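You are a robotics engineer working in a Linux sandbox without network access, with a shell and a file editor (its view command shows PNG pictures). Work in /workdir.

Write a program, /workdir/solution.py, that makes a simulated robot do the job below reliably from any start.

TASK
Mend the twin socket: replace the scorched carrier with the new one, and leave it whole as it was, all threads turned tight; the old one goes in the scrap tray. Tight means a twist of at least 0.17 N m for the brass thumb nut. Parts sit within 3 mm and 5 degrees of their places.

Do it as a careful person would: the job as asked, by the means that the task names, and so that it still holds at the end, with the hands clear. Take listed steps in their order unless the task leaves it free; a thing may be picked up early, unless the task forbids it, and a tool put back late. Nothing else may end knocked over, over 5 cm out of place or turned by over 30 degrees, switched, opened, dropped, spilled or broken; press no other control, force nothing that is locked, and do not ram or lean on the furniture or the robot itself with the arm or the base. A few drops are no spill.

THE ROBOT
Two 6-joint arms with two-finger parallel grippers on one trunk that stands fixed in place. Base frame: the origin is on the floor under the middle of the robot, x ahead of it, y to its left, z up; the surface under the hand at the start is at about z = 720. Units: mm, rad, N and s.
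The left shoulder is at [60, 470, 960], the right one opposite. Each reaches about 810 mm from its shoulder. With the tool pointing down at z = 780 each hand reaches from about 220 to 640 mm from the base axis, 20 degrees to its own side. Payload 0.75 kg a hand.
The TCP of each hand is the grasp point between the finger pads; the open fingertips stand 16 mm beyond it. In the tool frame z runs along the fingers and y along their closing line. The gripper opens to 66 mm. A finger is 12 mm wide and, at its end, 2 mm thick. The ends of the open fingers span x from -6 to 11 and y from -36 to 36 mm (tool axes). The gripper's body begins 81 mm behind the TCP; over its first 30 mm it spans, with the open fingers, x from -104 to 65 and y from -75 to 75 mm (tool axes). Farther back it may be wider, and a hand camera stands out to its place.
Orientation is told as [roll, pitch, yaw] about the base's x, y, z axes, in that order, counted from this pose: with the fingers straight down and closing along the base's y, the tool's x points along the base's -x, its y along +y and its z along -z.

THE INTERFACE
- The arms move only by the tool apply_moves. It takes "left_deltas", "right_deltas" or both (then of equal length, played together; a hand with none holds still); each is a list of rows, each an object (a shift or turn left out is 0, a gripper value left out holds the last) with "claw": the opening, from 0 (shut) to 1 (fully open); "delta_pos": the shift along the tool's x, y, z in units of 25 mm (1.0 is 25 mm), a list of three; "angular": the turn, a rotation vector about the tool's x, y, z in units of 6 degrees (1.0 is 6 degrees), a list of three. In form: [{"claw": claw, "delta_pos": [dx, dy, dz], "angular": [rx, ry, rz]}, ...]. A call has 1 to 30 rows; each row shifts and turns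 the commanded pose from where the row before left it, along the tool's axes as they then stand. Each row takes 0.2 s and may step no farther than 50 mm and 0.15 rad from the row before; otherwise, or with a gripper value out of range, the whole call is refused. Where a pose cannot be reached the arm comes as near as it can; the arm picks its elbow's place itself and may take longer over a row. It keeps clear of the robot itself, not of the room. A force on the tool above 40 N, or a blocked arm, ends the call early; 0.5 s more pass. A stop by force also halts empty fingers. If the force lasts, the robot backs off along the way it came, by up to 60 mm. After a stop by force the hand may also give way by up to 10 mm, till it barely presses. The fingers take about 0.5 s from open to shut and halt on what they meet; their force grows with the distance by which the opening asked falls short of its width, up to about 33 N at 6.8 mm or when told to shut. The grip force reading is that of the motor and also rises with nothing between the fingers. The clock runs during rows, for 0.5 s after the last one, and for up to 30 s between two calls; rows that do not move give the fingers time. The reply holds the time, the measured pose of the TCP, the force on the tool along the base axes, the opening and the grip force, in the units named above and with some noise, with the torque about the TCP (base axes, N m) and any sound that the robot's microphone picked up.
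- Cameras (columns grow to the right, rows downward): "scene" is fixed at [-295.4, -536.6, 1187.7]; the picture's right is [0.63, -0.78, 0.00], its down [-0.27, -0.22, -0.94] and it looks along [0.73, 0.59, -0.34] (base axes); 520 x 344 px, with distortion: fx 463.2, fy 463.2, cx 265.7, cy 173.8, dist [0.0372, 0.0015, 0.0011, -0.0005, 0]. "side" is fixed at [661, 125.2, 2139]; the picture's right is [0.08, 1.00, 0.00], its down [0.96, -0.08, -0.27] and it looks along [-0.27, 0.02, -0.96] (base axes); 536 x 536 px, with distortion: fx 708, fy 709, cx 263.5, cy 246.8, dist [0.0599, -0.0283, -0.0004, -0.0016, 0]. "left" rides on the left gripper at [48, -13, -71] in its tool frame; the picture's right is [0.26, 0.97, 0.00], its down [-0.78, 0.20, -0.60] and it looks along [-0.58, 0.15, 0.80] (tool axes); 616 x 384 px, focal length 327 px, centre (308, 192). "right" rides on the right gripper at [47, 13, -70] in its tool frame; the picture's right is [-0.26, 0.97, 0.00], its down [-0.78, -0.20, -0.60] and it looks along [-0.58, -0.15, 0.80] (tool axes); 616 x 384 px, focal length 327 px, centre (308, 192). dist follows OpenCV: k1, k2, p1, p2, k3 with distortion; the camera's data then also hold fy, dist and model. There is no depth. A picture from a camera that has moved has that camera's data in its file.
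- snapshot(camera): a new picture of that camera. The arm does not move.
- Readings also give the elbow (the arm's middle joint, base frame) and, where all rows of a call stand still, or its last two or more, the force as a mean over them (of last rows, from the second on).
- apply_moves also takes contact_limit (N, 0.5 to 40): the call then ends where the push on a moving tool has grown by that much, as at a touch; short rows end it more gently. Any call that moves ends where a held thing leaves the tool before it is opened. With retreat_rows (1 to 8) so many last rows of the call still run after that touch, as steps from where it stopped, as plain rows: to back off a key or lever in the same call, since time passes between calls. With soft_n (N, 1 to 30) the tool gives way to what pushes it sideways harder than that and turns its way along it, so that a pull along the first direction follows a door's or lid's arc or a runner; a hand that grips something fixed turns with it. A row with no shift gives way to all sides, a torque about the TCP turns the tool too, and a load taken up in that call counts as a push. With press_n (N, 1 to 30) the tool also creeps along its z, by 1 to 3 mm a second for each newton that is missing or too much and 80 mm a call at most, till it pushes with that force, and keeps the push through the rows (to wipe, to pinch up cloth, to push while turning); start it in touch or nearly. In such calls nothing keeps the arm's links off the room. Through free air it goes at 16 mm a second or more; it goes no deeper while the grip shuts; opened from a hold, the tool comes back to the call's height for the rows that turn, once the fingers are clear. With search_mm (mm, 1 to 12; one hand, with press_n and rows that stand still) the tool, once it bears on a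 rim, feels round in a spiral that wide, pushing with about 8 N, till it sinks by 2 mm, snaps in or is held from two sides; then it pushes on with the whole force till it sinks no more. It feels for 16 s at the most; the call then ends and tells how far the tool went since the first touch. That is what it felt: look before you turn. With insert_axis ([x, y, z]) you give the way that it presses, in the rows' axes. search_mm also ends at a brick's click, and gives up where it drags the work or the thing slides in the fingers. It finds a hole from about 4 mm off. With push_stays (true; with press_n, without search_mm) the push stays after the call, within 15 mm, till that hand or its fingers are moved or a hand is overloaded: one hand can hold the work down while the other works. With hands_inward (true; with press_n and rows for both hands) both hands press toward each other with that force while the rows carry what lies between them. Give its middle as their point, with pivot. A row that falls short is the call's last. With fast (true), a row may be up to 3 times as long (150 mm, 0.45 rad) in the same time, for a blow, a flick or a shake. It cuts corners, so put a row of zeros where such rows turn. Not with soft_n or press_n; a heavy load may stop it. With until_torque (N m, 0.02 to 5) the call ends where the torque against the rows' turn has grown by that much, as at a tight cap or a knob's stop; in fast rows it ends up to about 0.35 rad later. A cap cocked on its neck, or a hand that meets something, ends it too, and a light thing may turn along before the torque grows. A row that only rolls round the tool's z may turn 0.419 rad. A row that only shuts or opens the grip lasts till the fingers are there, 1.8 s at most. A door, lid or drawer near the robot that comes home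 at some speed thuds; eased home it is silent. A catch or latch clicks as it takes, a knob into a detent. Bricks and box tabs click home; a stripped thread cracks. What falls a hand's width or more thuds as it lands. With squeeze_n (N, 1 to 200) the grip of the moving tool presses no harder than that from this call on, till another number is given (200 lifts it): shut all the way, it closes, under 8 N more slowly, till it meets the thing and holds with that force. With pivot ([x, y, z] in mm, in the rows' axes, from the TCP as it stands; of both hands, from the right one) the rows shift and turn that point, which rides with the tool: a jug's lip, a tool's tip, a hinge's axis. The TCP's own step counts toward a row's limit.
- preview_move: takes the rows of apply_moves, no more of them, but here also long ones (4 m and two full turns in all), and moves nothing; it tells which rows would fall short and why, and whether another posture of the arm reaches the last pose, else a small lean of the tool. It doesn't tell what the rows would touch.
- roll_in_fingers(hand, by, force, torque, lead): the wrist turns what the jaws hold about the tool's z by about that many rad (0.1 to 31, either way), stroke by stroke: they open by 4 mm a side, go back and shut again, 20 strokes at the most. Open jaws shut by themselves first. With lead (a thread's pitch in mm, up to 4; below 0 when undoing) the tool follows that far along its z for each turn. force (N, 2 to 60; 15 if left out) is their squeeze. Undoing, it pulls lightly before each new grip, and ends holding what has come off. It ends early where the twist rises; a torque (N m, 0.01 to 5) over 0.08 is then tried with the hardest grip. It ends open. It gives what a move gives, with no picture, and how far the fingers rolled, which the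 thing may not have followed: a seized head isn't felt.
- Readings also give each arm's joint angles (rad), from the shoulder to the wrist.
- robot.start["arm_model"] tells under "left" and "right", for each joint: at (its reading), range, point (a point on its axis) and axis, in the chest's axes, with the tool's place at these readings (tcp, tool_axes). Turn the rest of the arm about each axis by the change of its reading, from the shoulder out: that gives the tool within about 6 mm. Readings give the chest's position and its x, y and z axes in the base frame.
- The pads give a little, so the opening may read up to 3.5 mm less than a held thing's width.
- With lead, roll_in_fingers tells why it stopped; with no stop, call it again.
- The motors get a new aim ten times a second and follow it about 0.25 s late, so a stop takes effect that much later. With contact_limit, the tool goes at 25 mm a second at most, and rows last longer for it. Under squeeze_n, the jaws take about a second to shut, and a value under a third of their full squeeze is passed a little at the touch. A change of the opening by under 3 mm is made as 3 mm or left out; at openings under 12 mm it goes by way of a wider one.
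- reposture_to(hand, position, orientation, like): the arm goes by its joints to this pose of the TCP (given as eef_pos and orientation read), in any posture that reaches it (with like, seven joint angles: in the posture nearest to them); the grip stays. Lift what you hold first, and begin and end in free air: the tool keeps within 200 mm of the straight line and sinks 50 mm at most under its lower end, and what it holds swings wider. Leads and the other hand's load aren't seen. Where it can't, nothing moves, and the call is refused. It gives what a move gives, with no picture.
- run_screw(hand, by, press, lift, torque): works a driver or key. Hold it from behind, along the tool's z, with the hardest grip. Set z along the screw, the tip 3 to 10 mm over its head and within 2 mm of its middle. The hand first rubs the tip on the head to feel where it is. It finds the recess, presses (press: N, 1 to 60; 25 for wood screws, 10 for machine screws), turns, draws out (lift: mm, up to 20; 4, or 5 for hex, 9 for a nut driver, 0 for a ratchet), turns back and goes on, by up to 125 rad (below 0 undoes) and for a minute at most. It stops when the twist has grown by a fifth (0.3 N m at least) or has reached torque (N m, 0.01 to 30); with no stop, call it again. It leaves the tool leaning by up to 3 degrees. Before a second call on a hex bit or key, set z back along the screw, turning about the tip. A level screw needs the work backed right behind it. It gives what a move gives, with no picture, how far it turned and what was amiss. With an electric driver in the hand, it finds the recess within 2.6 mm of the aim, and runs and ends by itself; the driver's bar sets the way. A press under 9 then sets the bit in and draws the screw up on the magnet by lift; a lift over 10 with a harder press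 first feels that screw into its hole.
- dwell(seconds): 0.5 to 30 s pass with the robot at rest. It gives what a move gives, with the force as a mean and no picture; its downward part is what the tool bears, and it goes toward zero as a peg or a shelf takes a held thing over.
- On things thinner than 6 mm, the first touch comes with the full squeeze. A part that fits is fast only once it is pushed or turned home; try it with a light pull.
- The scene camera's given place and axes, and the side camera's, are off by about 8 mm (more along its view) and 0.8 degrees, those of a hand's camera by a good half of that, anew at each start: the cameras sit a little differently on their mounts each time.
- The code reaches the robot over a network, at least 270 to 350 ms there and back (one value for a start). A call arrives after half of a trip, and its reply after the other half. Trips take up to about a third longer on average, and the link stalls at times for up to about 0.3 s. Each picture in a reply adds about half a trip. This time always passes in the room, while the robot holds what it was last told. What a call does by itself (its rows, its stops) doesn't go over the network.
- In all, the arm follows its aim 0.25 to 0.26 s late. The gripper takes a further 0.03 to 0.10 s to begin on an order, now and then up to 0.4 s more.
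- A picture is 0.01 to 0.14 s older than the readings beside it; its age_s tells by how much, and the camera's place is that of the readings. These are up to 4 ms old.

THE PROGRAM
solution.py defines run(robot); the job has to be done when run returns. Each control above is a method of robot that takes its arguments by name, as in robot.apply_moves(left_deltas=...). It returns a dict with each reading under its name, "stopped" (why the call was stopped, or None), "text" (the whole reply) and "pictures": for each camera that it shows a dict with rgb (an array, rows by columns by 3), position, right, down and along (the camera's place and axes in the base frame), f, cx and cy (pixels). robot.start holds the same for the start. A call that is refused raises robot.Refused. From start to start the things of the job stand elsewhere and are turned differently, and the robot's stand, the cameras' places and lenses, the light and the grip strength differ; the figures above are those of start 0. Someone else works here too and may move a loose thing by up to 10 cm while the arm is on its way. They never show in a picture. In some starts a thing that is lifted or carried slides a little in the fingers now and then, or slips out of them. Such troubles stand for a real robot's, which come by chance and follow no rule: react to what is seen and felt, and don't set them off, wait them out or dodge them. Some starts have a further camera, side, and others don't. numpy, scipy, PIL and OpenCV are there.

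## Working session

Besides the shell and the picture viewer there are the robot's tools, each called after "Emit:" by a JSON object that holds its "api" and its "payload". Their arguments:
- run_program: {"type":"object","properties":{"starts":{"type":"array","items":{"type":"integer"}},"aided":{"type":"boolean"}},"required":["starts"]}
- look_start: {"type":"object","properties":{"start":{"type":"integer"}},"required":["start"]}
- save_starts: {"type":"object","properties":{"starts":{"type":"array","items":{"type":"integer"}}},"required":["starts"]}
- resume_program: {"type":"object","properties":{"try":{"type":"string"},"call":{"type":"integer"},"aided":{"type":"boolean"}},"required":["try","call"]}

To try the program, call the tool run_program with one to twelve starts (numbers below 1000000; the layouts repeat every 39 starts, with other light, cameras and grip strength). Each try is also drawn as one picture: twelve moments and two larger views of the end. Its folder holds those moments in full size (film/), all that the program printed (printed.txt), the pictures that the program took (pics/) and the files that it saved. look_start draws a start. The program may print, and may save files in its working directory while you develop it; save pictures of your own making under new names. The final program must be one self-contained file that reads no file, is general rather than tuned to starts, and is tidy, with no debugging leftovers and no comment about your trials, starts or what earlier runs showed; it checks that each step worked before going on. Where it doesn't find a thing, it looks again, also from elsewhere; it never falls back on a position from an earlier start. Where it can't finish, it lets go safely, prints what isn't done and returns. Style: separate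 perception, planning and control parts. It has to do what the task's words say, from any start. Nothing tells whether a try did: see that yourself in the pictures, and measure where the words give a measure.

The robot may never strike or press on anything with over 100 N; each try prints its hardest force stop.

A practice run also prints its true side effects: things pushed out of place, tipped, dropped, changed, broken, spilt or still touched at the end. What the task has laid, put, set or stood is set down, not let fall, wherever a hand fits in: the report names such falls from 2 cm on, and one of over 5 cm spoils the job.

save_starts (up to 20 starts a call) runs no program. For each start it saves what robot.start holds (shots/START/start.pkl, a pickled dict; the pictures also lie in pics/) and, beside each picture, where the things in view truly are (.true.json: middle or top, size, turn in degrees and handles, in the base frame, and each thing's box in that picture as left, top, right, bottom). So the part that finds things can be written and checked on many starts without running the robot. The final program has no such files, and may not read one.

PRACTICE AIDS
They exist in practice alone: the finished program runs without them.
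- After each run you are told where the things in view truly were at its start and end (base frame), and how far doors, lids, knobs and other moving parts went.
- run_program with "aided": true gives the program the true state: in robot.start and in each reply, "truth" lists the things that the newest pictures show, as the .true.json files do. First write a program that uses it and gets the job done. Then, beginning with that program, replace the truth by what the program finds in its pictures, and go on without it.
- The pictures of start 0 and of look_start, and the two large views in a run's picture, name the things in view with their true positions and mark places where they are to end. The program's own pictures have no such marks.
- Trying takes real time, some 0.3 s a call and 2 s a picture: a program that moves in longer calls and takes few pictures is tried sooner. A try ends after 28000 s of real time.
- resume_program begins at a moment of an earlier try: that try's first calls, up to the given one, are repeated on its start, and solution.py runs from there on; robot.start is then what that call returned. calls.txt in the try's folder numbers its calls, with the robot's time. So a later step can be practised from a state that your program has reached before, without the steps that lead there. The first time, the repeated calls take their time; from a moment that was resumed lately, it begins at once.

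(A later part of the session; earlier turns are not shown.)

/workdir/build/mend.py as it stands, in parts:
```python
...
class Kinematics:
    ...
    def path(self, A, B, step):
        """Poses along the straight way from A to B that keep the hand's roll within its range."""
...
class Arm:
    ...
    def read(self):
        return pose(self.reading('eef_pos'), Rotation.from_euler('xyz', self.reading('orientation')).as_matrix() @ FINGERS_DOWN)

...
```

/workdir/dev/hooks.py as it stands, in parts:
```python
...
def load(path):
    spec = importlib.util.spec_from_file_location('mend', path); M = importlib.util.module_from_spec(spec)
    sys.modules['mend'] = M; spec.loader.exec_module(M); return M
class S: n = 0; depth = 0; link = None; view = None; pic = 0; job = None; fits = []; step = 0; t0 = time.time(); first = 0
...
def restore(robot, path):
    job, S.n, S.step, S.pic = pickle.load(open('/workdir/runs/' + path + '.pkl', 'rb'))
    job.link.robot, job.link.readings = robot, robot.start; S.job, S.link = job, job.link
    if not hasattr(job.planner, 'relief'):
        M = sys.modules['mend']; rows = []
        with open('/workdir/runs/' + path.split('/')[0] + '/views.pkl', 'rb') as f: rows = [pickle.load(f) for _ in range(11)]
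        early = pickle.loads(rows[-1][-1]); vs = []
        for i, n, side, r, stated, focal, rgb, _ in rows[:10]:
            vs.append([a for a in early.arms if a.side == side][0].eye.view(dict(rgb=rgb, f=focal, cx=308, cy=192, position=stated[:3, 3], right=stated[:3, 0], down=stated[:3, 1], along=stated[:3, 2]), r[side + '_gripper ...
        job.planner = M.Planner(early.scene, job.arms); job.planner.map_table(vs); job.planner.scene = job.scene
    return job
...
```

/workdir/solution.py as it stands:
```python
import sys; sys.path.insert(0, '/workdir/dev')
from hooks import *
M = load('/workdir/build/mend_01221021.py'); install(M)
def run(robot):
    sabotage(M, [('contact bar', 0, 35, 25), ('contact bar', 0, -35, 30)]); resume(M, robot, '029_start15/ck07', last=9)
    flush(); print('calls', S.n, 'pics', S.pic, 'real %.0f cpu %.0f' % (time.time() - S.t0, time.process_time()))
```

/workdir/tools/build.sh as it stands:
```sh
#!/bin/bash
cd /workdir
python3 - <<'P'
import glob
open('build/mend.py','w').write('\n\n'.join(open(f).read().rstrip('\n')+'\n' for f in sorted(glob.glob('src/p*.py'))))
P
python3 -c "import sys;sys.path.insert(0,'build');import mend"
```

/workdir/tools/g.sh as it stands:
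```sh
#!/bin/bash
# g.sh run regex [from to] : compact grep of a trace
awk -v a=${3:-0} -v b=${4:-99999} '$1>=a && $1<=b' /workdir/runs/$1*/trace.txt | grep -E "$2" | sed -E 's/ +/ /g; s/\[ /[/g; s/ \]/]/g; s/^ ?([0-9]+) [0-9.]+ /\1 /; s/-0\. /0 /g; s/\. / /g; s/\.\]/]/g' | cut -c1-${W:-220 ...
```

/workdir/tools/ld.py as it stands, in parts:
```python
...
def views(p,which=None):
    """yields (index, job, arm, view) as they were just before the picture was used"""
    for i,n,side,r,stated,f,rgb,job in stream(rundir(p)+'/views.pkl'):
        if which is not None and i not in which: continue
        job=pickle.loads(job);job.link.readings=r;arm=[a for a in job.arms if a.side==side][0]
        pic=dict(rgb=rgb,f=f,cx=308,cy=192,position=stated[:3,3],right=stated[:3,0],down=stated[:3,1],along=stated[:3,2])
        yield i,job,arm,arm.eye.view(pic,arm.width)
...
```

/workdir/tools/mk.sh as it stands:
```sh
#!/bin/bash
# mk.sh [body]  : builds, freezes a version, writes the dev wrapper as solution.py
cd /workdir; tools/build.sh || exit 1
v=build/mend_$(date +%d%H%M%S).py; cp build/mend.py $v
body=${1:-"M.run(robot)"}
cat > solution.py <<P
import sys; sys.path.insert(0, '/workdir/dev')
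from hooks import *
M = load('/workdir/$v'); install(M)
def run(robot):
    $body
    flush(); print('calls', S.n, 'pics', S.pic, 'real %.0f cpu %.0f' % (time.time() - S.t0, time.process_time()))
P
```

View /tmp/m.png

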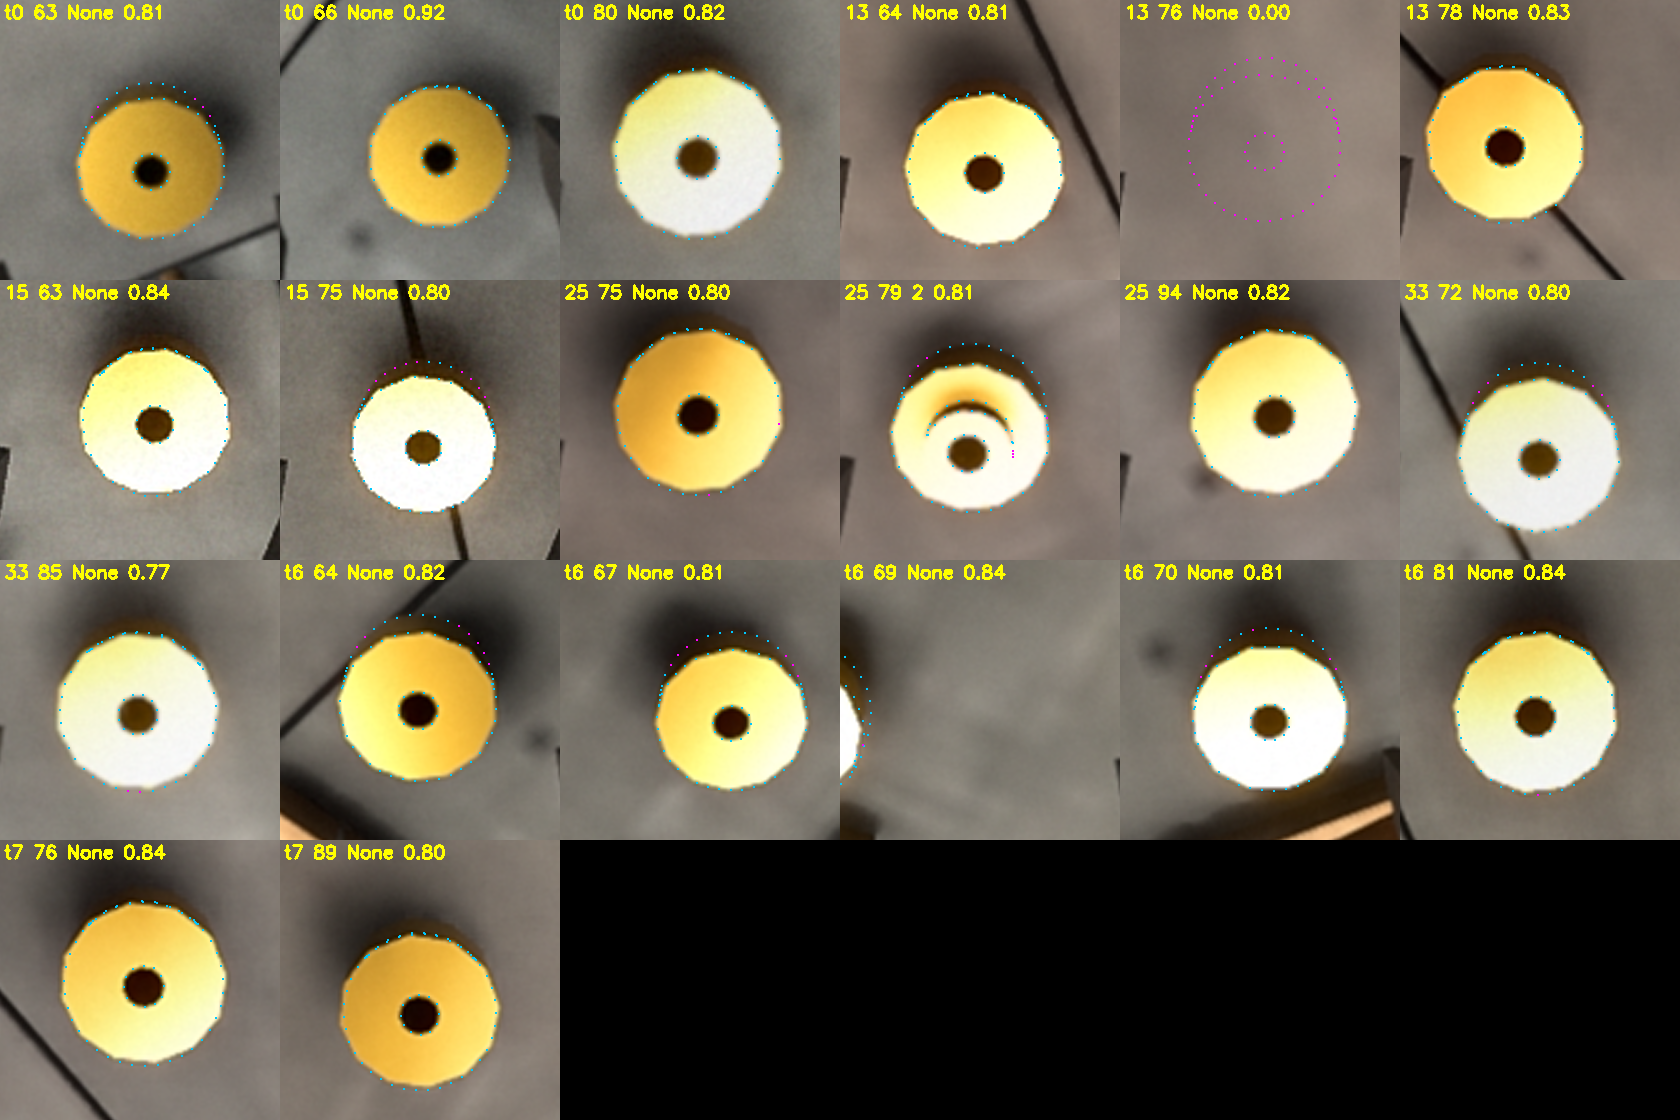

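```bash
cd /workdir; python3 - <<'E'
s=open('dev/hooks.py').read()
s=s.replace("""    job, S.n, S.step, S.pic = pickle.load(open('/workdir/runs/' + path + '.pkl', 'rb'))
""","""    if '/v' in path:
        run, rest = path.split('/v'); pic, S.step = map(int, rest.split(':'))
        with open('/workdir/runs/' + run + '/views.pkl', 'rb') as f:
            while True:
                row = pickle.load(f)
                if row[0] == pic: break
        job, S.n, S.pic = pickle.loads(row[-1]), row[1], pic
    else: job, S.n, S.step, S.pic = pickle.load(open('/workdir/runs/' + path + '.pkl', 'rb'))
""")
open('dev/hooks.py','w').write(s)
E
tools/mk.sh "resume(M, robot, '029_start25/v78:11', last=12)"; sed -n 545,550p runs/029_start25/calls.txt | cut -c1-150
```

```text
545 994.9 s reposture_to
546 996.4 s apply_moves
547 998.6 s apply_moves
548 998.9 s snapshot
549 1002.0 s apply_moves
550 1003.3 s apply_moves
```

Emit:
{"api": "resume_program", "payload": {"try": "029_start25", "call": 548, "aided": true}}

```text
start 25: the program ran to its end; ended at 1428 s after 243 calls; force stops 0; side effects: none; picture: runs/031_start25/film.png
truly, at the start (base frame, mm): socket block middle [431.0, 138.0, 757.0], turned -92.0 degrees; new carrier middle [259.0, 449.0, 734.0], turned 120.0 degrees; socket cover middle [431.0, 138.0, 760.0], turned -92.0 degrees; contact bar middle [421.0, 138.0, 758.0], turned -92.0 degrees; contact bar middle [440.0, 138.0, 758.0], turned -92.0 degrees; brass thumb nut middle [432.0, 198.0, 786.0], turned -92.0 degrees; brass thumb nut middle [429.0, 78.0, 786.0], turned -92.0 degrees; scrap tray top [320.0, -102.0, 724.0], turned -123.0 degrees; scrap tray middle [320.0, -102.0, 734.0], turned -123.0 degrees; clothes peg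 middle [310.0, 130.0, 725.0], turned -85.0 degrees; leaflet middle [530.0, 520.0, 853.0], turned -84.0 degrees; spares board middle [223.0, 485.0, 723.0], turned -83.0 degrees; cream plug of the power strip middle [585.0, 65.0, 743.0], turned -139.0 degrees
truly, at the end (base frame, mm): socket block middle [432.0, 130.0, 757.0], turned -92.0 degrees; new carrier middle [431.0, 130.0, 748.0], turned -92.0 degrees; socket cover middle [432.0, 131.0, 760.0], turned -92.0 degrees; contact bar middle [422.0, 131.0, 758.0], turned -92.0 degrees; brass thumb nut middle [316.0, 207.0, 726.0], turned 156.0 degrees; brass thumb nut middle [430.0, 70.0, 786.0], turned 132.0 degrees; scorched carrier middle [326.0, -101.0, 732.0], turned 56.0 degrees; scrap tray top [320.0, -102.0, 724.0], turned -123.0 degrees; spares board middle [229.0, 488.0, 723.0], turned -82.0 degrees; leaflet middle [530.0, 520.0, 853.0], turned -84.0 degrees; tape drawer middle [303.0, 431.0, 606.0], slid to 0.0 (shut 0.0, open 260.0); clothes peg middle [310.0, 130.0, 725.0], turned -85.0 degrees; scrap tray middle [320.0, -102.0, 734.0], turned -123.0 degrees
truly, parts that move: tape drawer slides from 0 (shut) to 260 (open) mm: 0 at the start, 0 to 0 on the way, 0 at the end; tool drawer slides from 0 (shut) to 260 (open) mm: 0 at the start, 0 to 0 on the way, 0 at the end
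Trying again: the thumb nut was not where it had been.
calls 791 pics 106 real 1465 cpu 19
```

```bash
cd /workdir; cat tools/tu.sh; W=170 tools/tu.sh 031_start25 | head -70
```

```text
#!/bin/bash
# tu.sh run [from to] : the course of a recovery
W=400 tools/g.sh $1 "${R:-TROUBLE|identify|attitudes|search|>stand_up|>park|>fit|plan grasp|lower|STOP|FAIL|rise 12}" $2 $3 | sed -E 's/ q7 [-0-9.]* F \[[^]]*\] Mz [-0-9.]*//; s/eye \[[^]]*\]//; s/TRUE/T/g; s/contact bar/bar/; s/thumb nut/nut/; s/left \[([-0-9.]* [-0-9.]* [-0-9.]*)[^]]*\]/left \1/; s/(identify|search) ([a-z]* ok) [^ ]* d \[[^]]*\]/\1 \2/' | cut -c1-${W:-140}
548 >fit nut socket [.]
548 >stand_up nut
548 plan grasp (0.61,left,[0 0 21]) lean 0
548 plan grasp (0.00,left,[0 0 21]) lean 0
551 track nut FAIL 0.00/74 d [0 0 0 0 0 0]  ANone T [272, 62, 726] y24 t180 err [29.7 -16.2 0] 82.7
553 search nut ok local [267 73.3 720.1] ANone T [272, 62, 726] y24 t180 err [-5 11.3 0.1] -23.9
556 attitudes None:19,19,19,19 1:0,0,0,13 2:32,32,31,31
556 identify nut ok local [269.2 71.7 719.5] A2 T [272, 62, 726] y24 t180 err [-2.9 9.9 -0.6] 58.4
556 !!! TROUBLE the nut was not where it had been
556 >fit nut socket [.]
556 >stand_up nut
556 plan grasp (36.15,left,[-5.8 5.8 19.2]) lean 48
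556 >park nut [.] 40
556 plan grasp (0.00,left,[0 0 19.2]) lean 0
566 lower 2 left -0.6 -0.1 -0.7 l at [268.7 69.4 736] w 39.0 
571 rise 12 l at [269.8 68.6 749.3] w 22.2 A2 T [273, 60, 739] y24 t180 err [-2.7 8.3 -3.2] -65.3
583 lower 5 left 0.2 -0.3 -6.9 l at [324 337.2 733.6] w 22.1 A2 T [325, 329, 726] y-6 t180 err [-0.8 6.7 -6.9] -65.6
586 plan grasp (1.38,left,[5 -5 16]) lean 40
601 lower 2 left 0.3 -1.8 0.8 l at [320.9 328 736.8] w 38.1 
604 rise 12 l at [320.3 328.6 747.6] w 22.1 A2 T [324, 329, 738] y-5 t179 err [-0.4 6.4 -0.6] 68.5
605 >park nut [.] 40
615 lower 3 left 0.3 -0.4 -1.7 l at [328.2 324.9 738] w 22.1 A1 T [335, 327, 732] y143 t91 err [1.4 8.9 -1.8] -79.4
618 plan grasp (31.37,left,[7.1 0 22]) lean 40
632 lower 3 left -0.2 0.4 -0.6 l at [341.6 339.9 741.4] w 38.1 
636 rise 12 l at [342.6 339.9 754] w 22.1 A1 T [337, 326, 742] y143 t91 err [1.2 8 2.3] 0.2
637 >park nut () 40
645 lower 2 left 0.6 -0.4 2.3 l at [328.5 347.4 737.1] w 22.1 A0 T [330, 349, 730] y173 t7 err [-5.8 11.5 -1.8] -64.5
652 attitudes None:22,22,22,22 1:0,0,4,0 2:3,3,3,3
652 identify nut ok local [328.1 358.3 720.3] T [330, 348, 726] y173 t0 err [-1.7 10.1 0.2] -64.5
652 plan grasp (1.87,left,[0 0 21]) lean 0
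652 plan grasp (1.12,left,[0 0 21]) lean 0
662 lower 2 left -1.4 0.7 -1.1 l at [326.7 358.5 740.4] w 35.1 
667 rise 12 l at [328.6 358.1 751.7] w 22.1 T [331, 347, 737] y173 t0 err [-2.3 11.4 -0.3] -68.7
680 lower 2 left 0 -0.1 0.5 l at [426.7 79.4 808.2] w 22.1 T [430, 70, 792] y-157 t0 err [-2.9 8.2 0.6] -69.2
694 lower 2 left 0 0.5 -1.5 l at [427.6 78.9 805.4] w 36.1 
788 rise 12 l at [426.7 78 836.3] w 36.1 
```

```bash
cd /workdir; tools/mk.sh; cat tools/sum.py | head -50
```

```text
"""sum.py RUN : one line per start with the calls per step, and the troubles"""
import sys,glob,re
for d in sorted(glob.glob('/workdir/runs/%s*'%sys.argv[1]),key=lambda d:int(d.split('start')[-1])):
    try: L=open(d+'/trace.txt').read().split('\n')
    except: continue
    steps=[(int(l.split()[0]),l.split()[4]) for l in L if '=== STEP' in l]; last=[l for l in L if l.strip()][-1].split()
    ends=[s[0] for s in steps[1:]]+[int(last[0])]
    print(d.split('_')[-1],' '.join('%s:%d'%(s[1],e-s[0]) for s,e in zip(steps,ends)),'| calls',last[0],'t',last[1])
    st=None;out=[]
    for l in L:
        if '=== STEP' in l: st=l.split()[4]
        if 'TROUBLE' in l: out.append('[%s c%s] %s'%(st,l.split()[0],re.sub(r'stopped in row \d+ \(\w+ hand\): |the |; the commanded.*','',l.split('TROUBLE')[1].strip())[:48]))
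    if out: print('   ','; '.join(out[:int(sys.argv[2]) if len(sys.argv)>2 else 8]))
    for l in open(d+'/printed.txt').read().split('\n'):
        if l.startswith('Cannot') or 'Error' in l: print('    ',l.split('Not done')[0][:150])
```

Emit:
{"api": "run_program", "payload": {"starts": [43,45,68,75,56,46,55,62,65,51], "aided": true}}

```text
start 43: the program ran to its end; ended at 1748 s after 1010 calls; force stops 0; side effects: none; picture: runs/032_start43/film.png
truly, at the start (base frame, mm): socket block middle [463.0, -90.0, 757.0], turned -87.0 degrees; new carrier middle [302.0, 349.0, 734.0], turned -102.0 degrees; socket cover middle [463.0, -90.0, 760.0], turned -87.0 degrees; brass thumb nut middle [460.0, -30.0, 786.0], turned -87.0 degrees; brass thumb nut middle [467.0, -150.0, 786.0], turned -87.0 degrees; scrap tray top [265.0, -197.0, 724.0], turned -56.0 degrees; clothes peg middle [310.0, 30.0, 725.0], turned -85.0 degrees; scrap tray middle [265.0, -197.0, 734.0], turned -56.0 degrees; cream plug of the power strip middle [585.0, -35.0, 743.0], turned -139.0 degrees; spares board middle [329.0, 334.0, 723.0], turned -84.0 degrees
truly, at the end (base frame, mm): socket block middle [388.0, -69.0, 757.0], turned -109.0 degrees; new carrier middle [388.0, -69.0, 748.0], turned -109.0 degrees; socket cover middle [389.0, -69.0, 760.0], turned -110.0 degrees; contact bar middle [379.0, -65.0, 758.0], turned -109.0 degrees; contact bar middle [397.0, -72.0, 758.0], turned -109.0 degrees; brass thumb nut middle [408.0, -12.0, 786.0], turned 127.0 degrees; brass thumb nut middle [368.0, -126.0, 786.0], turned 151.0 degrees; scorched carrier middle [271.0, -197.0, 732.0], turned 93.0 degrees; scrap tray top [265.0, -197.0, 724.0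], turned -56.0 degrees; spares board middle [329.0, 334.0, 723.0], turned -84.0 degrees; scrap tray middle [265.0, -197.0, 734.0], turned -56.0 degrees; tape drawer middle [303.0, 331.0, 606.0], slid to 0.0 (shut 0.0, open 260.0); leaflet middle [667.0, 417.0, 853.0], turned -104.0 degrees
truly, parts that move: tape drawer slides from 0 (shut) to 260 (open) mm: 0 at the start, 0 to 0 on the way, 0 at the end; tool drawer slides from 0 (shut) to 260 (open) mm: 0 at the start, 0 to 0 on the way, 0 at the end
Trying again: stopped in row 2 (right hand): the held thing left the tool; the commanded pose is now the measured one.
Trying again: stopped in row 2 (right hand): the held thing left the tool; the commanded pose is now the measured one.
Trying again: stopped in row 2 (right hand): the held thing left the tool; the commanded pose is now the measured one.
Trying again: stopped in row 3 (right hand): the held thing left the tool; the commanded pose is now the measured one.
Trying again: stopped in row 1 (right hand): the held thing left the tool; the commanded pose is now the measured one.
Trying again: stopped in row 2 (right hand): the held thing left the tool; the commanded pose is now the measured one.
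Trying again: stopped in row 2 (right hand): the held thing left the tool; the commanded pose is now the measured one.
Trying again: stopped in row 1 (right hand): the held thing left the tool; the commanded pose is now the measured one.
Cannot check that the first nut is still tight: it did not work after several tries. Not done: check that the first nut is still tight; slide the socket back
calls 1010 pics 118 real 1853 cpu 58

start 45: the program ran to its end; ended at 1497 s after 804 calls; force stops 0; side effects: none; picture: runs/032_start45/film.png
truly, at the start (base frame, mm): socket block middle [433.0, 10.0, 757.0], turned -86.0 degrees; new carrier middle [262.0, 376.0, 732.0], turned -87.0 degrees; socket cover middle [433.0, 10.0, 760.0], turned -86.0 degrees; contact bar middle [423.0, 10.0, 758.0], turned -86.0 degrees; contact bar middle [442.0, 11.0, 758.0], turned -86.0 degrees; brass thumb nut middle [429.0, 70.0, 786.0], turned -86.0 degrees; brass thumb nut middle [437.0, -50.0, 786.0], turned -86.0 degrees; scrap tray top [262.0, -153.0, 724.0], turned -68.0 degrees; scrap tray middle [262.0, -153.0, 734.0], turned -68.0 degrees; clothes peg middle [310.0, 30.0, 725.0], turned -85.0 degrees; spares board middle [326.0, 345.0, 723.0], turned -89.0 degrees; cream plug of the power strip middle [585.0, -35.0, 743.0], turned -139.0 degrees; leaflet middle [563.0, 381.0, 853.0], turned -106.0 degrees; tool drawer middle [303.0, -206.0, 606.0], slid to 0.0 (shut 0.0, open 260.0)
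truly, at the end (base frame, mm): socket block middle [444.0, 6.0, 757.0], turned -85.0 degrees; new carrier middle [444.0, 6.0, 748.0], turned 94.0 degrees; socket cover middle [444.0, 6.0, 760.0], turned -86.0 degrees; contact bar middle [434.0, 4.0, 758.0], turned -86.0 degrees; contact bar middle [453.0, 6.0, 758.0], turned -86.0 degrees; brass thumb nut middle [439.0, 66.0, 786.0], turned -123.0 degrees; brass thumb nut middle [449.0, -54.0, 786.0], turned -168.0 degrees; scorched carrier middle [264.0, -153.0, 732.0], turned -98.0 degrees; scrap tray top [262.0, -153.0, 724.0], turned -68.0 degrees; spares board middle [327.0, 345.0, 723.0], turned -89.0 degrees; leaflet middle [577.0, 381.0, 853.0], turned -102.0 degrees; scrap tray middle [262.0, -153.0, 734.0], turned -68.0 degrees
truly, parts that move: tool drawer slides from 0 (shut) to 260 (open) mm: 0 at the start, 0 to 0 on the way, 0 at the end; tape drawer slides from 0 (shut) to 260 (open) mm: 0 at the start, 0 to 0 on the way, 0 at the end
calls 804 pics 91 real 1610 cpu 45

start 68: the program ran to its end; ended at 1706 s after 962 calls; force stops 1, the hardest at 40 N; side effects: none; picture: runs/032_start68/film.png
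truly, at the start (base frame, mm): socket block middle [223.0, 104.0, 757.0], turned -91.0 degrees; new carrier middle [317.0, 350.0, 734.0], turned -142.0 degrees; socket cover middle [223.0, 104.0, 760.0], turned -91.0 degrees; brass thumb nut middle [223.0, 164.0, 786.0], turned -91.0 degrees; brass thumb nut middle [222.0, 44.0, 786.0], turned -91.0 degrees; scrap tray top [336.0, -207.0, 724.0], turned -97.0 degrees; clothes peg middle [310.0, -20.0, 725.0], turned -85.0 degrees; scrap tray middle [336.0, -207.0, 734.0], turned -97.0 degrees; leaflet middle [611.0, 319.0, 853.0], turned -99.0 degrees; cream plug of the power strip middle [585.0, -85.0, 743.0], turned -139.0 degrees; spares board middle [347.0, 311.0, 723.0], turned -85.0 degrees
truly, at the end (base frame, mm): socket block middle [262.0, 110.0, 757.0], turned -88.0 degrees; new carrier middle [262.0, 110.0, 748.0], turned -89.0 degrees; socket cover middle [262.0, 110.0, 760.0], turned -88.0 degrees; contact bar middle [272.0, 109.0, 758.0], turned -88.0 degrees; brass thumb nut middle [260.0, 170.0, 786.0], turned 137.0 degrees; brass thumb nut middle [264.0, 50.0, 786.0], turned 146.0 degrees; scorched carrier middle [337.0, -214.0, 732.0], turned 52.0 degrees; scrap tray top [336.0, -207.0, 724.0], turned -97.0 degrees; spares board middle [347.0, 311.0, 723.0], turned -84.0 degrees; scrap tray middle [336.0, -207.0, 734.0], turned -97.0 degrees; leaflet middle [611.0, 319.0, 853.0], turned -99.0 degrees; tape drawer middle [303.0, 281.0, 606.0], slid to 0.0 (shut 0.0, open 260.0)
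truly, parts that move: tape drawer slides from 0 (shut) to 260 (open) mm: 0 at the start, 0 to 0 on the way, 0 at the end; tool drawer slides from 0 (shut) to 260 (open) mm: 0 at the start, 0 to 0 on the way, 0 at the end
Trying again: the fingers did not shut on the new carrier.
Trying again: the new carrier has moved.
Trying again: the contact bar is not right in its seat.
Trying again: stopped in row 3 (left hand): the force on the tool passed its limit at 40 N (the readings are from after the stop) (hand on the robot's body); the commanded pose is now the measured one.
Cannot slide the socket back: its place is out of reach. Not done: slide the socket back
calls 962 pics 114 real 1896 cpu 59

start 75: the program ran to its end; ended at 1545 s after 869 calls; force stops 0; side effects: none; picture: runs/032_start75/film.png
truly, at the start (base frame, mm): socket block middle [477.0, 68.0, 757.0], turned -116.0 degrees; new carrier middle [385.0, 335.0, 733.0], turned -11.0 degrees; socket cover middle [477.0, 68.0, 760.0], turned -116.0 degrees; brass thumb nut middle [504.0, 122.0, 786.0], turned -116.0 degrees; brass thumb nut middle [451.0, 14.0, 786.0], turned -116.0 degrees; scrap tray top [272.0, -134.0, 724.0], turned -88.0 degrees; spares board middle [314.0, 322.0, 723.0], turned -114.0 degrees; clothes peg middle [360.0, 30.0, 725.0], turned -85.0 degrees; scrap tray middle [272.0, -134.0, 734.0], turned -88.0 degrees; leaflet middle [637.0, 427.0, 853.0], turned -86.0 degrees; tape drawer middle [353.0, 331.0, 606.0], slid to 0.0 (shut 0.0, open 260.0); cream plug of the power strip middle [635.0, -35.0, 743.0], turned -139.0 degrees
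truly, at the end (base frame, mm): socket block middle [475.0, 66.0, 757.0], turned -116.0 degrees; new carrier middle [475.0, 66.0, 748.0], turned 64.0 degrees; socket cover middle [475.0, 67.0, 760.0], turned -116.0 degrees; contact bar middle [466.0, 70.0, 758.0], turned -116.0 degrees; contact bar middle [483.0, 62.0, 758.0], turned -116.0 degrees; brass thumb nut middle [502.0, 120.0, 786.0], turned 101.0 degrees; brass thumb nut middle [448.0, 12.0, 786.0], turned 24.0 degrees; scorched carrier middle [273.0, -133.0, 732.0], turned -118.0 degrees; scrap tray top [272.0, -134.0, 724.0], turned -88.0 degrees; spares board middle [314.0, 322.0, 723.0], turned -114.0 degrees; scrap tray middle [272.0, -134.0, 734.0], turned -88.0 degrees; leaflet middle [637.0, 427.0, 853.0], turned -86.0 degrees; tape drawer middle [353.0, 331.0, 606.0], slid to 0.0 (shut 0.0, open 260.0)
truly, parts that move: tape drawer slides from 0 (shut) to 260 (open) mm: 0 at the start, 0 to 0 on the way, 0 at the end; tool drawer slides from 0 (shut) to 260 (open) mm: 0 at the start, 0 to 0 on the way, 0 at the end
calls 869 pics 97 real 1594 cpu 48

start 56: the program ran to its end; ended at 1634 s after 920 calls; force stops 0; side effects: none; picture: runs/032_start56/film.png
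truly, at the start (base frame, mm): socket block middle [354.0, 243.0, 757.0], turned -106.0 degrees; new carrier middle [402.0, 458.0, 732.0], turned 38.0 degrees; socket cover middle [354.0, 243.0, 760.0], turned -106.0 degrees; brass thumb nut middle [371.0, 301.0, 786.0], turned -106.0 degrees; brass thumb nut middle [338.0, 186.0, 786.0], turned -106.0 degrees; scrap tray top [432.0, -79.0, 724.0], turned -98.0 degrees; clothes peg middle [410.0, 80.0, 725.0], turned -85.0 degrees; scrap tray middle [432.0, -79.0, 734.0], turned -98.0 degrees; spares board middle [332.0, 451.0, 723.0], turned -80.0 degrees; tool drawer middle [403.0, -156.0, 606.0], slid to 0.0 (shut 0.0, open 260.0); leaflet middle [654.0, 413.0, 853.0], turned -101.0 degrees; cream plug of the power strip middle [685.0, 15.0, 743.0], turned -139.0 degrees
truly, at the end (base frame, mm): socket block middle [382.0, 242.0, 757.0], turned -102.0 degrees; new carrier middle [382.0, 242.0, 748.0], turned 78.0 degrees; socket cover middle [382.0, 243.0, 760.0], turned -102.0 degrees; contact bar middle [372.0, 243.0, 758.0], turned -102.0 degrees; contact bar middle [390.0, 239.0, 758.0], turned -102.0 degrees; brass thumb nut middle [394.0, 301.0, 786.0], turned 173.0 degrees; brass thumb nut middle [369.0, 183.0, 786.0], turned 20.0 degrees; scorched carrier middle [435.0, -78.0, 732.0], turned -67.0 degrees; scrap tray top [432.0, -79.0, 724.0], turned -98.0 degrees; spares board middle [332.0, 451.0, 723.0], turned -80.0 degrees; tape drawer middle [403.0, 381.0, 606.0], slid to 0.0 (shut 0.0, open 260.0); leaflet middle [654.0, 413.0, 853.0], turned -101.0 degrees
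truly, parts that move: tool drawer slides from 0 (shut) to 260 (open) mm: 0 at the start, 0 to 0 on the way, 0 at the end; tape drawer slides from 0 (shut) to 260 (open) mm: 0 at the start, 0 to 0 on the way, 0 at the end
Trying again: the thumb nut has moved.
Trying again: stopped in row 2 (left hand): the held thing left the tool; the commanded pose is now the measured one.
Trying again: stopped in row 2 (left hand): the held thing left the tool; the commanded pose is now the measured one.
calls 920 pics 103 real 1708 cpu 51

start 46: the program ran to its end; ended at 1409 s after 819 calls; force stops 0; side effects: none; picture: runs/032_start46/film.png
truly, at the start (base frame, mm): socket block middle [381.0, 194.0, 757.0], turned -73.0 degrees; new carrier middle [344.0, 386.0, 734.0], turned -21.0 degrees; socket cover middle [381.0, 194.0, 760.0], turned -73.0 degrees; contact bar middle [372.0, 191.0, 758.0], turned -73.0 degrees; contact bar middle [390.0, 197.0, 758.0], turned -73.0 degrees; brass thumb nut middle [364.0, 252.0, 786.0], turned -73.0 degrees; brass thumb nut middle [398.0, 137.0, 786.0], turned -73.0 degrees; scrap tray top [413.0, -138.0, 724.0], turned -72.0 degrees; spares board middle [392.0, 383.0, 723.0], turned -92.0 degrees; leaflet middle [625.0, 345.0, 853.0], turned -93.0 degrees; clothes peg middle [410.0, 30.0, 725.0], turned -85.0 degrees; scrap tray middle [413.0, -138.0, 734.0], turned -72.0 degrees; tape drawer middle [403.0, 331.0, 606.0], slid to 0.0 (shut 0.0, open 260.0)
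truly, at the end (base frame, mm): socket block middle [394.0, 185.0, 757.0], turned -72.0 degrees; new carrier middle [395.0, 184.0, 748.0], turned -73.0 degrees; socket cover middle [394.0, 185.0, 760.0], turned -72.0 degrees; contact bar middle [385.0, 181.0, 758.0], turned -73.0 degrees; contact bar middle [403.0, 186.0, 758.0], turned -73.0 degrees; brass thumb nut middle [376.0, 242.0, 786.0], turned 162.0 degrees; brass thumb nut middle [413.0, 128.0, 786.0], turned 56.0 degrees; scorched carrier middle [419.0, -134.0, 732.0], turned -41.0 degrees; scrap tray top [415.0, -136.0, 724.0], turned -72.0 degrees; spares board middle [392.0, 383.0, 723.0], turned -92.0 degrees; leaflet middle [625.0, 345.0, 853.0], turned -93.0 degrees; tape drawer middle [403.0, 331.0, 606.0], slid to 0.0 (shut 0.0, open 260.0); scrap tray middle [415.0, -136.0, 734.0], turned -72.0 degrees
truly, parts that move: tape drawer slides from 0 (shut) to 260 (open) mm: 0 at the start, 0 to 0 on the way, 0 at the end; tool drawer slides from 0 (shut) to 260 (open) mm: 0 at the start, 0 to 0 on the way, 0 at the end
Trying again: the scorched carrier has shifted in the fingers.
calls 819 pics 96 real 1483 cpu 45

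start 55: the program ran to its end; ended at 971 s after 541 calls; force stops 0; side effects: none; picture: runs/032_start55/film.png
truly, at the start (base frame, mm): socket block middle [474.0, 111.0, 757.0], turned -76.0 degrees; new carrier middle [384.0, 333.0, 734.0], turned -173.0 degrees; socket cover middle [474.0, 111.0, 760.0], turned -76.0 degrees; contact bar middle [483.0, 113.0, 758.0], turned -76.0 degrees; brass thumb nut middle [459.0, 169.0, 786.0], turned -76.0 degrees; brass thumb nut middle [488.0, 53.0, 786.0], turned -76.0 degrees; scrap tray top [389.0, -244.0, 724.0], turned -110.0 degrees; spares board middle [410.0, 338.0, 723.0], turned -120.0 degrees; leaflet middle [673.0, 347.0, 853.0], turned -89.0 degrees; clothes peg middle [360.0, -20.0, 725.0], turned -85.0 degrees; scrap tray middle [389.0, -244.0, 734.0], turned -110.0 degrees; tape drawer middle [353.0, 281.0, 606.0], slid to 0.0 (shut 0.0, open 260.0); cream plug of the power strip middle [635.0, -85.0, 743.0], turned -139.0 degrees; tool drawer middle [353.0, -256.0, 606.0], slid to 0.0 (shut 0.0, open 260.0)
truly, at the end (base frame, mm): socket block middle [451.0, 122.0, 757.0], turned -77.0 degrees; new carrier middle [452.0, 121.0, 748.0], turned 103.0 degrees; socket cover middle [413.0, 449.0, 740.0], turned 12.0 degrees; contact bar middle [443.0, 118.0, 758.0], turned -77.0 degrees; contact bar middle [462.0, 123.0, 758.0], turned -77.0 degrees; brass thumb nut middle [351.0, 228.0, 726.0], turned 166.0 degrees; brass thumb nut middle [348.0, 85.0, 726.0], turned -140.0 degrees; scorched carrier middle [351.0, 144.0, 728.0], turned 101.0 degrees; scrap tray top [389.0, -244.0, 724.0], turned -110.0 degrees; spares board middle [410.0, 338.0, 723.0], turned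 -120.0 degrees; scrap tray middle [389.0, -244.0, 734.0], turned -110.0 degrees; tool drawer middle [353.0, -256.0, 606.0], slid to 0.0 (shut 0.0, open 260.0); leaflet middle [673.0, 347.0, 853.0], turned -89.0 degrees
truly, parts that move: tape drawer slides from 0 (shut) to 260 (open) mm: 0 at the start, 0 to 0 on the way, 0 at the end; tool drawer slides from 0 (shut) to 260 (open) mm: 0 at the start, 0 to 0 on the way, 0 at the end
Trying again: something is in the way of the scorched carrier.
Cannot put the scorched carrier in the tray: no hand can bring the scorched carrier to the scrap tray. Not done: put the scorched carrier in the tray; put the cover on; screw a thumb nut on; screw a thumb nut on; check that the first nut is still tight; slide the socket back
calls 541 pics 77 real 964 cpu 33

start 62: the program ran to its end; ended at 753 s after 402 calls; force stops 0; side effects: none; picture: runs/032_start62/film.png
truly, at the start (base frame, mm): socket block middle [446.0, 40.0, 757.0], turned -84.0 degrees; new carrier middle [270.0, 256.0, 728.0], turned 25.0 degrees; socket cover middle [446.0, 40.0, 760.0], turned -84.0 degrees; contact bar middle [437.0, 39.0, 758.0], turned -84.0 degrees; contact bar middle [456.0, 41.0, 758.0], turned -84.0 degrees; brass thumb nut middle [440.0, 100.0, 786.0], turned -84.0 degrees; brass thumb nut middle [452.0, -19.0, 786.0], turned -84.0 degrees; scrap tray top [358.0, -189.0, 724.0], turned -56.0 degrees; scrap tray middle [358.0, -189.0, 734.0], turned -56.0 degrees; spares board middle [353.0, 308.0, 723.0], turned -85.0 degrees; clothes peg middle [360.0, -20.0, 725.0], turned -85.0 degrees; leaflet middle [671.0, 315.0, 853.0], turned -91.0 degrees; cream plug of the power strip middle [635.0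, -85.0, 743.0], turned -139.0 degrees; tool drawer middle [353.0, -256.0, 606.0], slid to 0.0 (shut 0.0, open 260.0); tape drawer middle [353.0, 281.0, 606.0], slid to 0.0 (shut 0.0, open 260.0)
truly, at the end (base frame, mm): socket block middle [431.0, 29.0, 757.0], turned -80.0 degrees; new carrier middle [270.0, 256.0, 728.0], turned 25.0 degrees; socket cover middle [290.0, 115.0, 740.0], turned 100.0 degrees; contact bar middle [422.0, 29.0, 761.0], turned -80.0 degrees; contact bar middle [440.0, 32.0, 761.0], turned -80.0 degrees; brass thumb nut middle [356.0, 184.0, 726.0], turned 122.0 degrees; brass thumb nut middle [270.0, -250.0, 726.0], turned -59.0 degrees; scorched carrier middle [431.0, 32.0, 752.0], turned -80.0 degrees; scrap tray top [358.0, -189.0, 724.0], turned -56.0 degrees; spares board middle [353.0, 308.0, 723.0], turned -85.0 degrees; scrap tray middle [358.0, -189.0, 734.0], turned -56.0 degrees; tape drawer middle [353.0, 281.0, 606.0], slid to 0.0 (shut 0.0, open 260.0); tool drawer middle [353.0, -256.0, 606.0], slid to 0.0 (shut 0.0, open 260.0); leaflet middle [671.0, 315.0, 853.0], turned -91.0 degrees
truly, parts that move: tool drawer slides from 0 (shut) to 260 (open) mm: 0 at the start, 0 to 0 on the way, 0 at the end; tape drawer slides from 0 (shut) to 260 (open) mm: 0 at the start, 0 to 0 on the way, 0 at the end
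Trying again: stopped in row 5 (left hand): the held thing left the tool; the commanded pose is now the measured one.
Cannot take out the scorched carrier: the scorched carrier was not found. Not done: take out the scorched carrier; seat the new carrier; move a contact bar; move a contact bar; put the scorched carrier in the tray; put the cover on; screw a thumb nut on; screw a thumb nut on; check that the first nut is still tight; slide the socket back
calls 402 pics 66 real 736 cpu 32

start 65: the program ran to its end; ended at 1745 s after 926 calls; force stops 0; side effects: none; picture: runs/032_start65/film.png
truly, at the start (base frame, mm): socket block middle [274.0, 192.0, 757.0], turned -82.0 degrees; new carrier middle [312.0, 462.0, 734.0], turned 111.0 degrees; socket cover middle [274.0, 192.0, 760.0], turned -82.0 degrees; brass thumb nut middle [266.0, 252.0, 786.0], turned -82.0 degrees; brass thumb nut middle [282.0, 133.0, 786.0], turned -82.0 degrees; scrap tray top [339.0, -147.0, 724.0], turned -113.0 degrees; clothes peg middle [310.0, 30.0, 725.0], turned -85.0 degrees; spares board middle [346.0, 404.0, 723.0], turned -66.0 degrees; leaflet middle [554.0, 362.0, 853.0], turned -97.0 degrees; scrap tray middle [339.0, -147.0, 734.0], turned -113.0 degrees; cream plug of the power strip middle [585.0, -35.0, 743.0], turned -139.0 degrees; tape drawer middle [303.0, 331.0, 606.0], slid to 0.0 (shut 0.0, open 260.0)
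truly, at the end (base frame, mm): socket block middle [290.0, 179.0, 757.0], turned -74.0 degrees; new carrier middle [290.0, 179.0, 748.0], turned 106.0 degrees; socket cover middle [290.0, 179.0, 760.0], turned -74.0 degrees; brass thumb nut middle [273.0, 237.0, 786.0], turned 167.0 degrees; brass thumb nut middle [306.0, 121.0, 786.0], turned 157.0 degrees; scorched carrier middle [341.0, -148.0, 732.0], turned 37.0 degrees; scrap tray top [339.0, -147.0, 724.0], turned -113.0 degrees; spares board middle [346.0, 404.0, 723.0], turned -67.0 degrees; leaflet middle [554.0, 362.0, 853.0], turned -97.0 degrees; scrap tray middle [339.0, -147.0, 734.0], turned -113.0 degrees; tape drawer middle [303.0, 331.0, 606.0], slid to 0.0 (shut 0.0, open 260.0); tool drawer middle [303.0, -206.0, 606.0], slid to 0.0 (shut 0.0, open 260.0)
truly, parts that move: tape drawer slides from 0 (shut) to 260 (open) mm: 0 at the start, 0 to 0 on the way, 0 at the end; tool drawer slides from 0 (shut) to 260 (open) mm: 0 at the start, 0 to 0 on the way, 0 at the end
Trying again: the new carrier did not go in.
Trying again: the contact bar is not right in its seat.
calls 926 pics 110 real 1938 cpu 54

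start 51: the program ran to its end; ended at 1594 s after 905 calls; force stops 0; side effects: peg was pushed out of place; picture: runs/032_start51/film.png
truly, at the start (base frame, mm): socket block middle [403.0, 238.0, 757.0], turned -93.0 degrees; new carrier middle [379.0, 404.0, 732.0], turned -67.0 degrees; socket cover middle [403.0, 238.0, 760.0], turned -93.0 degrees; contact bar middle [394.0, 239.0, 758.0], turned -93.0 degrees; contact bar middle [413.0, 238.0, 758.0], turned -93.0 degrees; brass thumb nut middle [407.0, 298.0, 786.0], turned -93.0 degrees; brass thumb nut middle [400.0, 178.0, 786.0], turned -93.0 degrees; scrap tray top [416.0, -98.0, 724.0], turned -65.0 degrees; clothes peg middle [410.0, 80.0, 725.0], turned -85.0 degrees; spares board middle [440.0, 433.0, 723.0], turned -76.0 degrees; scrap tray middle [416.0, -98.0, 734.0], turned -65.0 degrees; leaflet middle [694.0, 455.0, 853.0], turned -106.0 degrees; tool drawer middle [403.0, -156.0, 606.0], slid to 0.0 (shut 0.0, open 260.0)
truly, at the end (base frame, mm): socket block middle [434.0, 107.0, 757.0], turned -99.0 degrees; new carrier middle [434.0, 107.0, 748.0], turned -99.0 degrees; socket cover middle [434.0, 108.0, 760.0], turned -99.0 degrees; contact bar middle [425.0, 108.0, 758.0], turned -99.0 degrees; contact bar middle [443.0, 105.0, 758.0], turned -99.0 degrees; brass thumb nut middle [425.0, 48.0, 786.0], turned -172.0 degrees; brass thumb nut middle [444.0, 167.0, 786.0], turned 159.0 degrees; scorched carrier middle [417.0, -108.0, 732.0], turned 145.0 degrees; scrap tray top [415.0, -106.0, 724.0], turned -65.0 degrees; spares board middle [440.0, 433.0, 723.0], turned -76.0 degrees; scrap tray middle [415.0, -106.0, 734.0], turned -65.0 degrees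; leaflet middle [694.0, 455.0, 853.0], turned -106.0 degrees
truly, parts that move: tool drawer slides from 0 (shut) to 260 (open) mm: 0 at the start, 0 to 0 on the way, 0 at the end; tape drawer slides from 0 (shut) to 260 (open) mm: 0 at the start, 0 to 0 on the way, 0 at the end
Trying again: the socket was not where it had been.
Trying again: the thumb nut was not where it had been.
Trying again: the fingers did not get round the thumb nut.
Trying again: the thumb nut was not where it had been.
calls 905 pics 108 real 1699 cpu 55
```

```bash
cd /workdir; python3 tools/sum.py 032 5; cat tools/g.sh tools/tr.sh
```

```text
start43 0:30 1:24 2:78 3:104 4:30 5:29 6:82 7:36 8:33 9:35 10:47 11:141 12:140 13:195 14:4 15:2 | calls 1010 t 1747.9
    [13 c833] held thing left tool; [13 c859] held thing left tool; [13 c885] held thing left tool; [13 c909] held thing left tool; [13 c929] held thing left tool
     Cannot check that the first nut is still tight: it did not work after several tries. 
start45 0:30 1:0 2:90 3:107 4:41 5:32 6:51 7:41 8:33 9:38 10:52 11:132 12:127 13:26 14:0 15:2 16:2 | calls 804 t 1496.5
start46 0:31 1:0 2:93 3:85 4:35 5:35 6:39 7:40 8:37 9:71 10:47 11:141 12:134 13:27 14:0 15:2 16:2 | calls 819 t 1408.7
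    [5 c266] scorched carrier has shifted in fingers
start51 0:31 1:0 2:80 3:84 4:32 5:32 6:46 7:35 8:39 9:43 10:60 11:222 12:170 13:27 14:0 15:2 16:2 | calls 905 t 1594.1
    [10 c450] socket was not where it had been; [11 c497] thumb nut was not where it had been; [11 c518] fingers did not get round thumb nut; [12 c733] thumb nut was not where it had been
start55 0:30 1:19 2:105 3:93 4:32 5:37 6:35 7:32 8:34 9:121 10:2 11:1 | calls 541 t 970.8
    [5 c303] something is in way of scorched carrier
     Cannot put the scorched carrier in the tray: no hand can bring the scorched carrier to the scrap tray. 
start56 0:31 1:0 2:94 3:89 4:32 5:39 6:46 7:33 8:43 9:83 10:60 11:150 12:137 13:79 14:0 15:2 16:2 | calls 920 t 1634.1
    [11 c557] thumb nut has moved; [13 c863] held thing left tool; [13 c891] held thing left tool
start62 0:30 1:26 2:109 3:88 4:42 5:105 6:1 7:1 | calls 402 t 752.8
    [5 c319] held thing left tool
     Cannot take out the scorched carrier: the scorched carrier was not found. 
start65 0:31 1:0 2:83 3:85 4:34 5:34 6:90 7:89 8:39 9:34 10:123 11:126 12:128 13:26 14:0 15:2 16:2 | calls 926 t 1744.4
    [6 c304] new carrier did not go in; [7 c407] contact bar is not right in its seat
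start68 0:30 1:36 2:86 3:87 4:31 5:35 6:99 7:45 8:91 9:34 10:67 11:157 12:132 13:28 14:0 15:2 16:2 | calls 962 t 1705.4
    [6 c330] fingers did not shut on new carrier; [6 c335] new carrier has moved; [8 c510] contact bar is not right in its seat; [10 c606] force on tool passed its limit at 40 N (readings
     Cannot slide the socket back: its place is out of reach. 
start75 0:30 1:21 2:90 3:84 4:36 5:36 6:45 7:47 8:33 9:33 10:58 11:164 12:137 13:29 14:22 15:2 16:2 | calls 869 t 1544.6
#!/bin/bash
# g.sh run regex [from to] : compact grep of a trace
awk -v a=${3:-0} -v b=${4:-99999} '$1>=a && $1<=b' /workdir/runs/$1*/trace.txt | grep -E "$2" | sed -E 's/ +/ /g; s/\[ /[/g; s/ \]/]/g; s/^ ?([0-9]+) [0-9.]+ /\1 /; s/-0\. /0 /g; s/\. / /g; s/\.\]/]/g' | cut -c1-${W:-220}
#!/bin/bash
# tr.sh run n-th-trouble-regex before : the lines that lead up to each matching trouble
W=400 tools/g.sh $1 "TROUBLE|lower|measure|track|search|dip|stir|rise|grip|plan park|STOP" | sed -E 's/ q7 [-0-9.]* F \[[^]]*\] Mz [-0-9.]*//; s/eye \[[^]]*\]//; s/TRUE/T/g; s/left \[([-0-9. ]{0,14})[^]]*\]/left \1/' | grep -m ${4:-1} -B ${3:-4} -A ${5:-0} -E "TROUBLE.*$2" | cut -c1-${W:-165}
```

```bash
cd /workdir; n=$(grep -m1 'STEP 13' runs/032_start43/trace.txt | awk '{print $1}'); W=190 tools/g.sh 032_start43 '.' $n $((n+45)) | head -50
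```

```text
809 rise 25 r at [439.6 -53.9 828.3] q7 -2.12 F [3 3.5 -5.8] Mz 0.01 w 36.2 
809 === STEP 13 call 809 real 1559 cpu 47
809 >tighten thumb nut
809 >nut_arm thumb nut
809 >straddle right thumb nut 2.36
809 >reach_for right thumb nut [0 0 20.8]
810 rise 9 r at [440.1 -54 838] q7 -2.12 F [-0.5 -1.2 -7.6] Mz -0.02 w 36.2 
811 travel 2 h 837 left [1.1 0.4 -0.2] posture [502.2 1.2 2.4] r at [444.6 -174 844.4] q7 -2.35 F [14.9 12.1 -2.6] Mz -0.07 w 36.2
812 grip 36.0 r at [444.6 -174.1 844.6] q7 -2.35 F [13.4 10.1 -4.3] Mz 0.00 w 36.2
813 look 95 r at [444.6 -174.1 844.6] q7 -2.35 F [13.4 10.1 -4.3] Mz 0.00 w 36.2
813 track socket ok 0.86/299 d [0 0.1 0 0 0 -0.7] eye [-4.1 2.5 -1.4 0.4 -2.4 1.3] TRUE [443, -111, 757] y-88 t0 err [-0.2 -2.6 0] -0.1
817 settle 3 left [-0.3 -0.5 -1.3 -0.1 5.5 -1.4]
818 look 96 r at [445.1 -173.1 815.6] q7 -2.36 F [1.7 0.9 -0.9] Mz 0.06 w 36.2
818 track socket ok 0.86/250 d [0 0 0 0 0 -0] eye [-4.3 2.6 -1.6 0.4 -2.3 1.4] TRUE [443, -111, 757] y-88 t0 err [-0.2 -2.6 0] -0.1
820 lower 2 left [0.6 1.4 1.5 5.8 -3.6 4.1] r at [445.4 -172.2 802.6] q7 -2.36 F [-10.8 -7.4 3.7] Mz 0.05 w 36.2 
822 settle 2 left [0.1 0.4 0.4 -5.2 1.5 -1.1]
822 >nut_height right thumb nut
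823 look 97 r at [444.7 -174 800.7] q7 -2.36 F [-1.9 -2.4 -2.4] Mz 0.05 w 36.2
823 track socket ok 0.80/236 d [0 0 0 0 0 0] eye [-4.5 2.8 -1.4 0.3 -2.3 1.4] TRUE [443, -111, 757] y-88 t0 err [-0.2 -2.6 0] -0.1
823 measure thumb nut ok 0.84/70 d [-0.1 0.1 -0.2 0 0 -0] local [-60.1 0.1 60.2] TRUE [446, -171, 786] y176 t0 err [-1.3 -2.7 0.1] -84.1
823 >wrench right thumb nut -1
825 grip 0 r at [444.8 -173.9 801.4] q7 -2.36 F [8.4 4.8 -0.3] Mz -0.02 w 23.5
832 STOP stopped in row 2 (right hand): the held thing left the tool; the commanded pose is now the measured one
833 !!! TROUBLE stopped in row 2 (right hand): the held thing left the tool; the commanded pose is now the measured one
833 >recover
835 grip 12.0 r at [447 -175.9 799.1] q7 -1.69 F [3.9 3.4 0] Mz 0.02 w 12.0
835 >tighten thumb nut
835 >nut_arm thumb nut
835 >straddle right thumb nut 2.36
835 >reach_for right thumb nut [0 0 20.8]
836 rise 38 r at [446.8 -175.9 837.2] q7 -1.69 F [-0.5 -0.9 -7.4] Mz 0.03 w 12.0 
837 travel 2 h 837 left [-0.9 -1.1 -1] posture [502.7 1.2 2.4] r at [445.7 -172.6 845.1] q7 -2.35 F [-0.5 -1.2 -7.2] Mz -0.02 w 12.0
838 grip 36.0 r at [445.8 -172.3 845.6] q7 -2.35 F [-6.7 -3.3 -0.8] Mz 0.04 w 36.0
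839 look 98 r at [445.8 -172.3 845.6] q7 -2.35 F [-6.7 -3.3 -0.8] Mz 0.04 w 36.0
839 track socket ok 0.89/273 d [8.3 7.9 0 0 0 -2.7] eye [-4.5 2.8 -1.4 0.3 -2.3 1.4] TRUE [435, -104, 757] y-90 t0 err [-0.4 -1.6 0] -0.8
841 settle 1 left [0.2 0 -0.4 0.5 1 3]
842 look 99 r at [433.6 -165.7 814.5] q7 -2.28 F [-5.1 -4.2 -2.8] Mz 0.00 w 36.0
842 track socket ok 0.86/250 d [-0.1 0 0 0 0 0] eye [-4.5 3.5 -1.3 0.4 -2.2 1.5] TRUE [435, -104, 757] y-90 t0 err [-0.3 -1.7 0] -0.8
845 settle 3 left [-0.5 -0.2 -0.1 -3.4 1 -0.9]
847 lower 2 left [0.2 0.1 0.5 3 -3 2.9] r at [434 -165.6 801.4] q7 -2.29 F [-4.4 -3.9 3.3] Mz 0.01 w 36.0 
848 settle 1 left [0 0 -0.4 -1.4 0.7 -2.9]
848 >nut_height right thumb nut
849 look 100 r at [433.8 -165.7 801.3] q7 -2.29 F [-3 -2.6 -2.2] Mz 0.01 w 36.0
849 track socket ok 0.79/235 d [0 0 0 0 0 -0] eye [-4.7 3.5 -1.3 0.4 -2.2 1.6] TRUE [435, -104, 757] y-90 t0 err [-0.3 -1.7 0] -0.8
849 measure thumb nut ok 0.84/70 d [-0.1 0.1 0 0 0 -0] local [-60.1 0.1 60.2] TRUE [435, -164, 786] y173 t0 err [-1.2 -1.8 0.2] -83.8
849 >wrench right thumb nut -1
851 grip 0 r at [434.3 -165.9 801.6] q7 -2.35 F [1.8 1 -1] Mz 0.04 w 23.5
```

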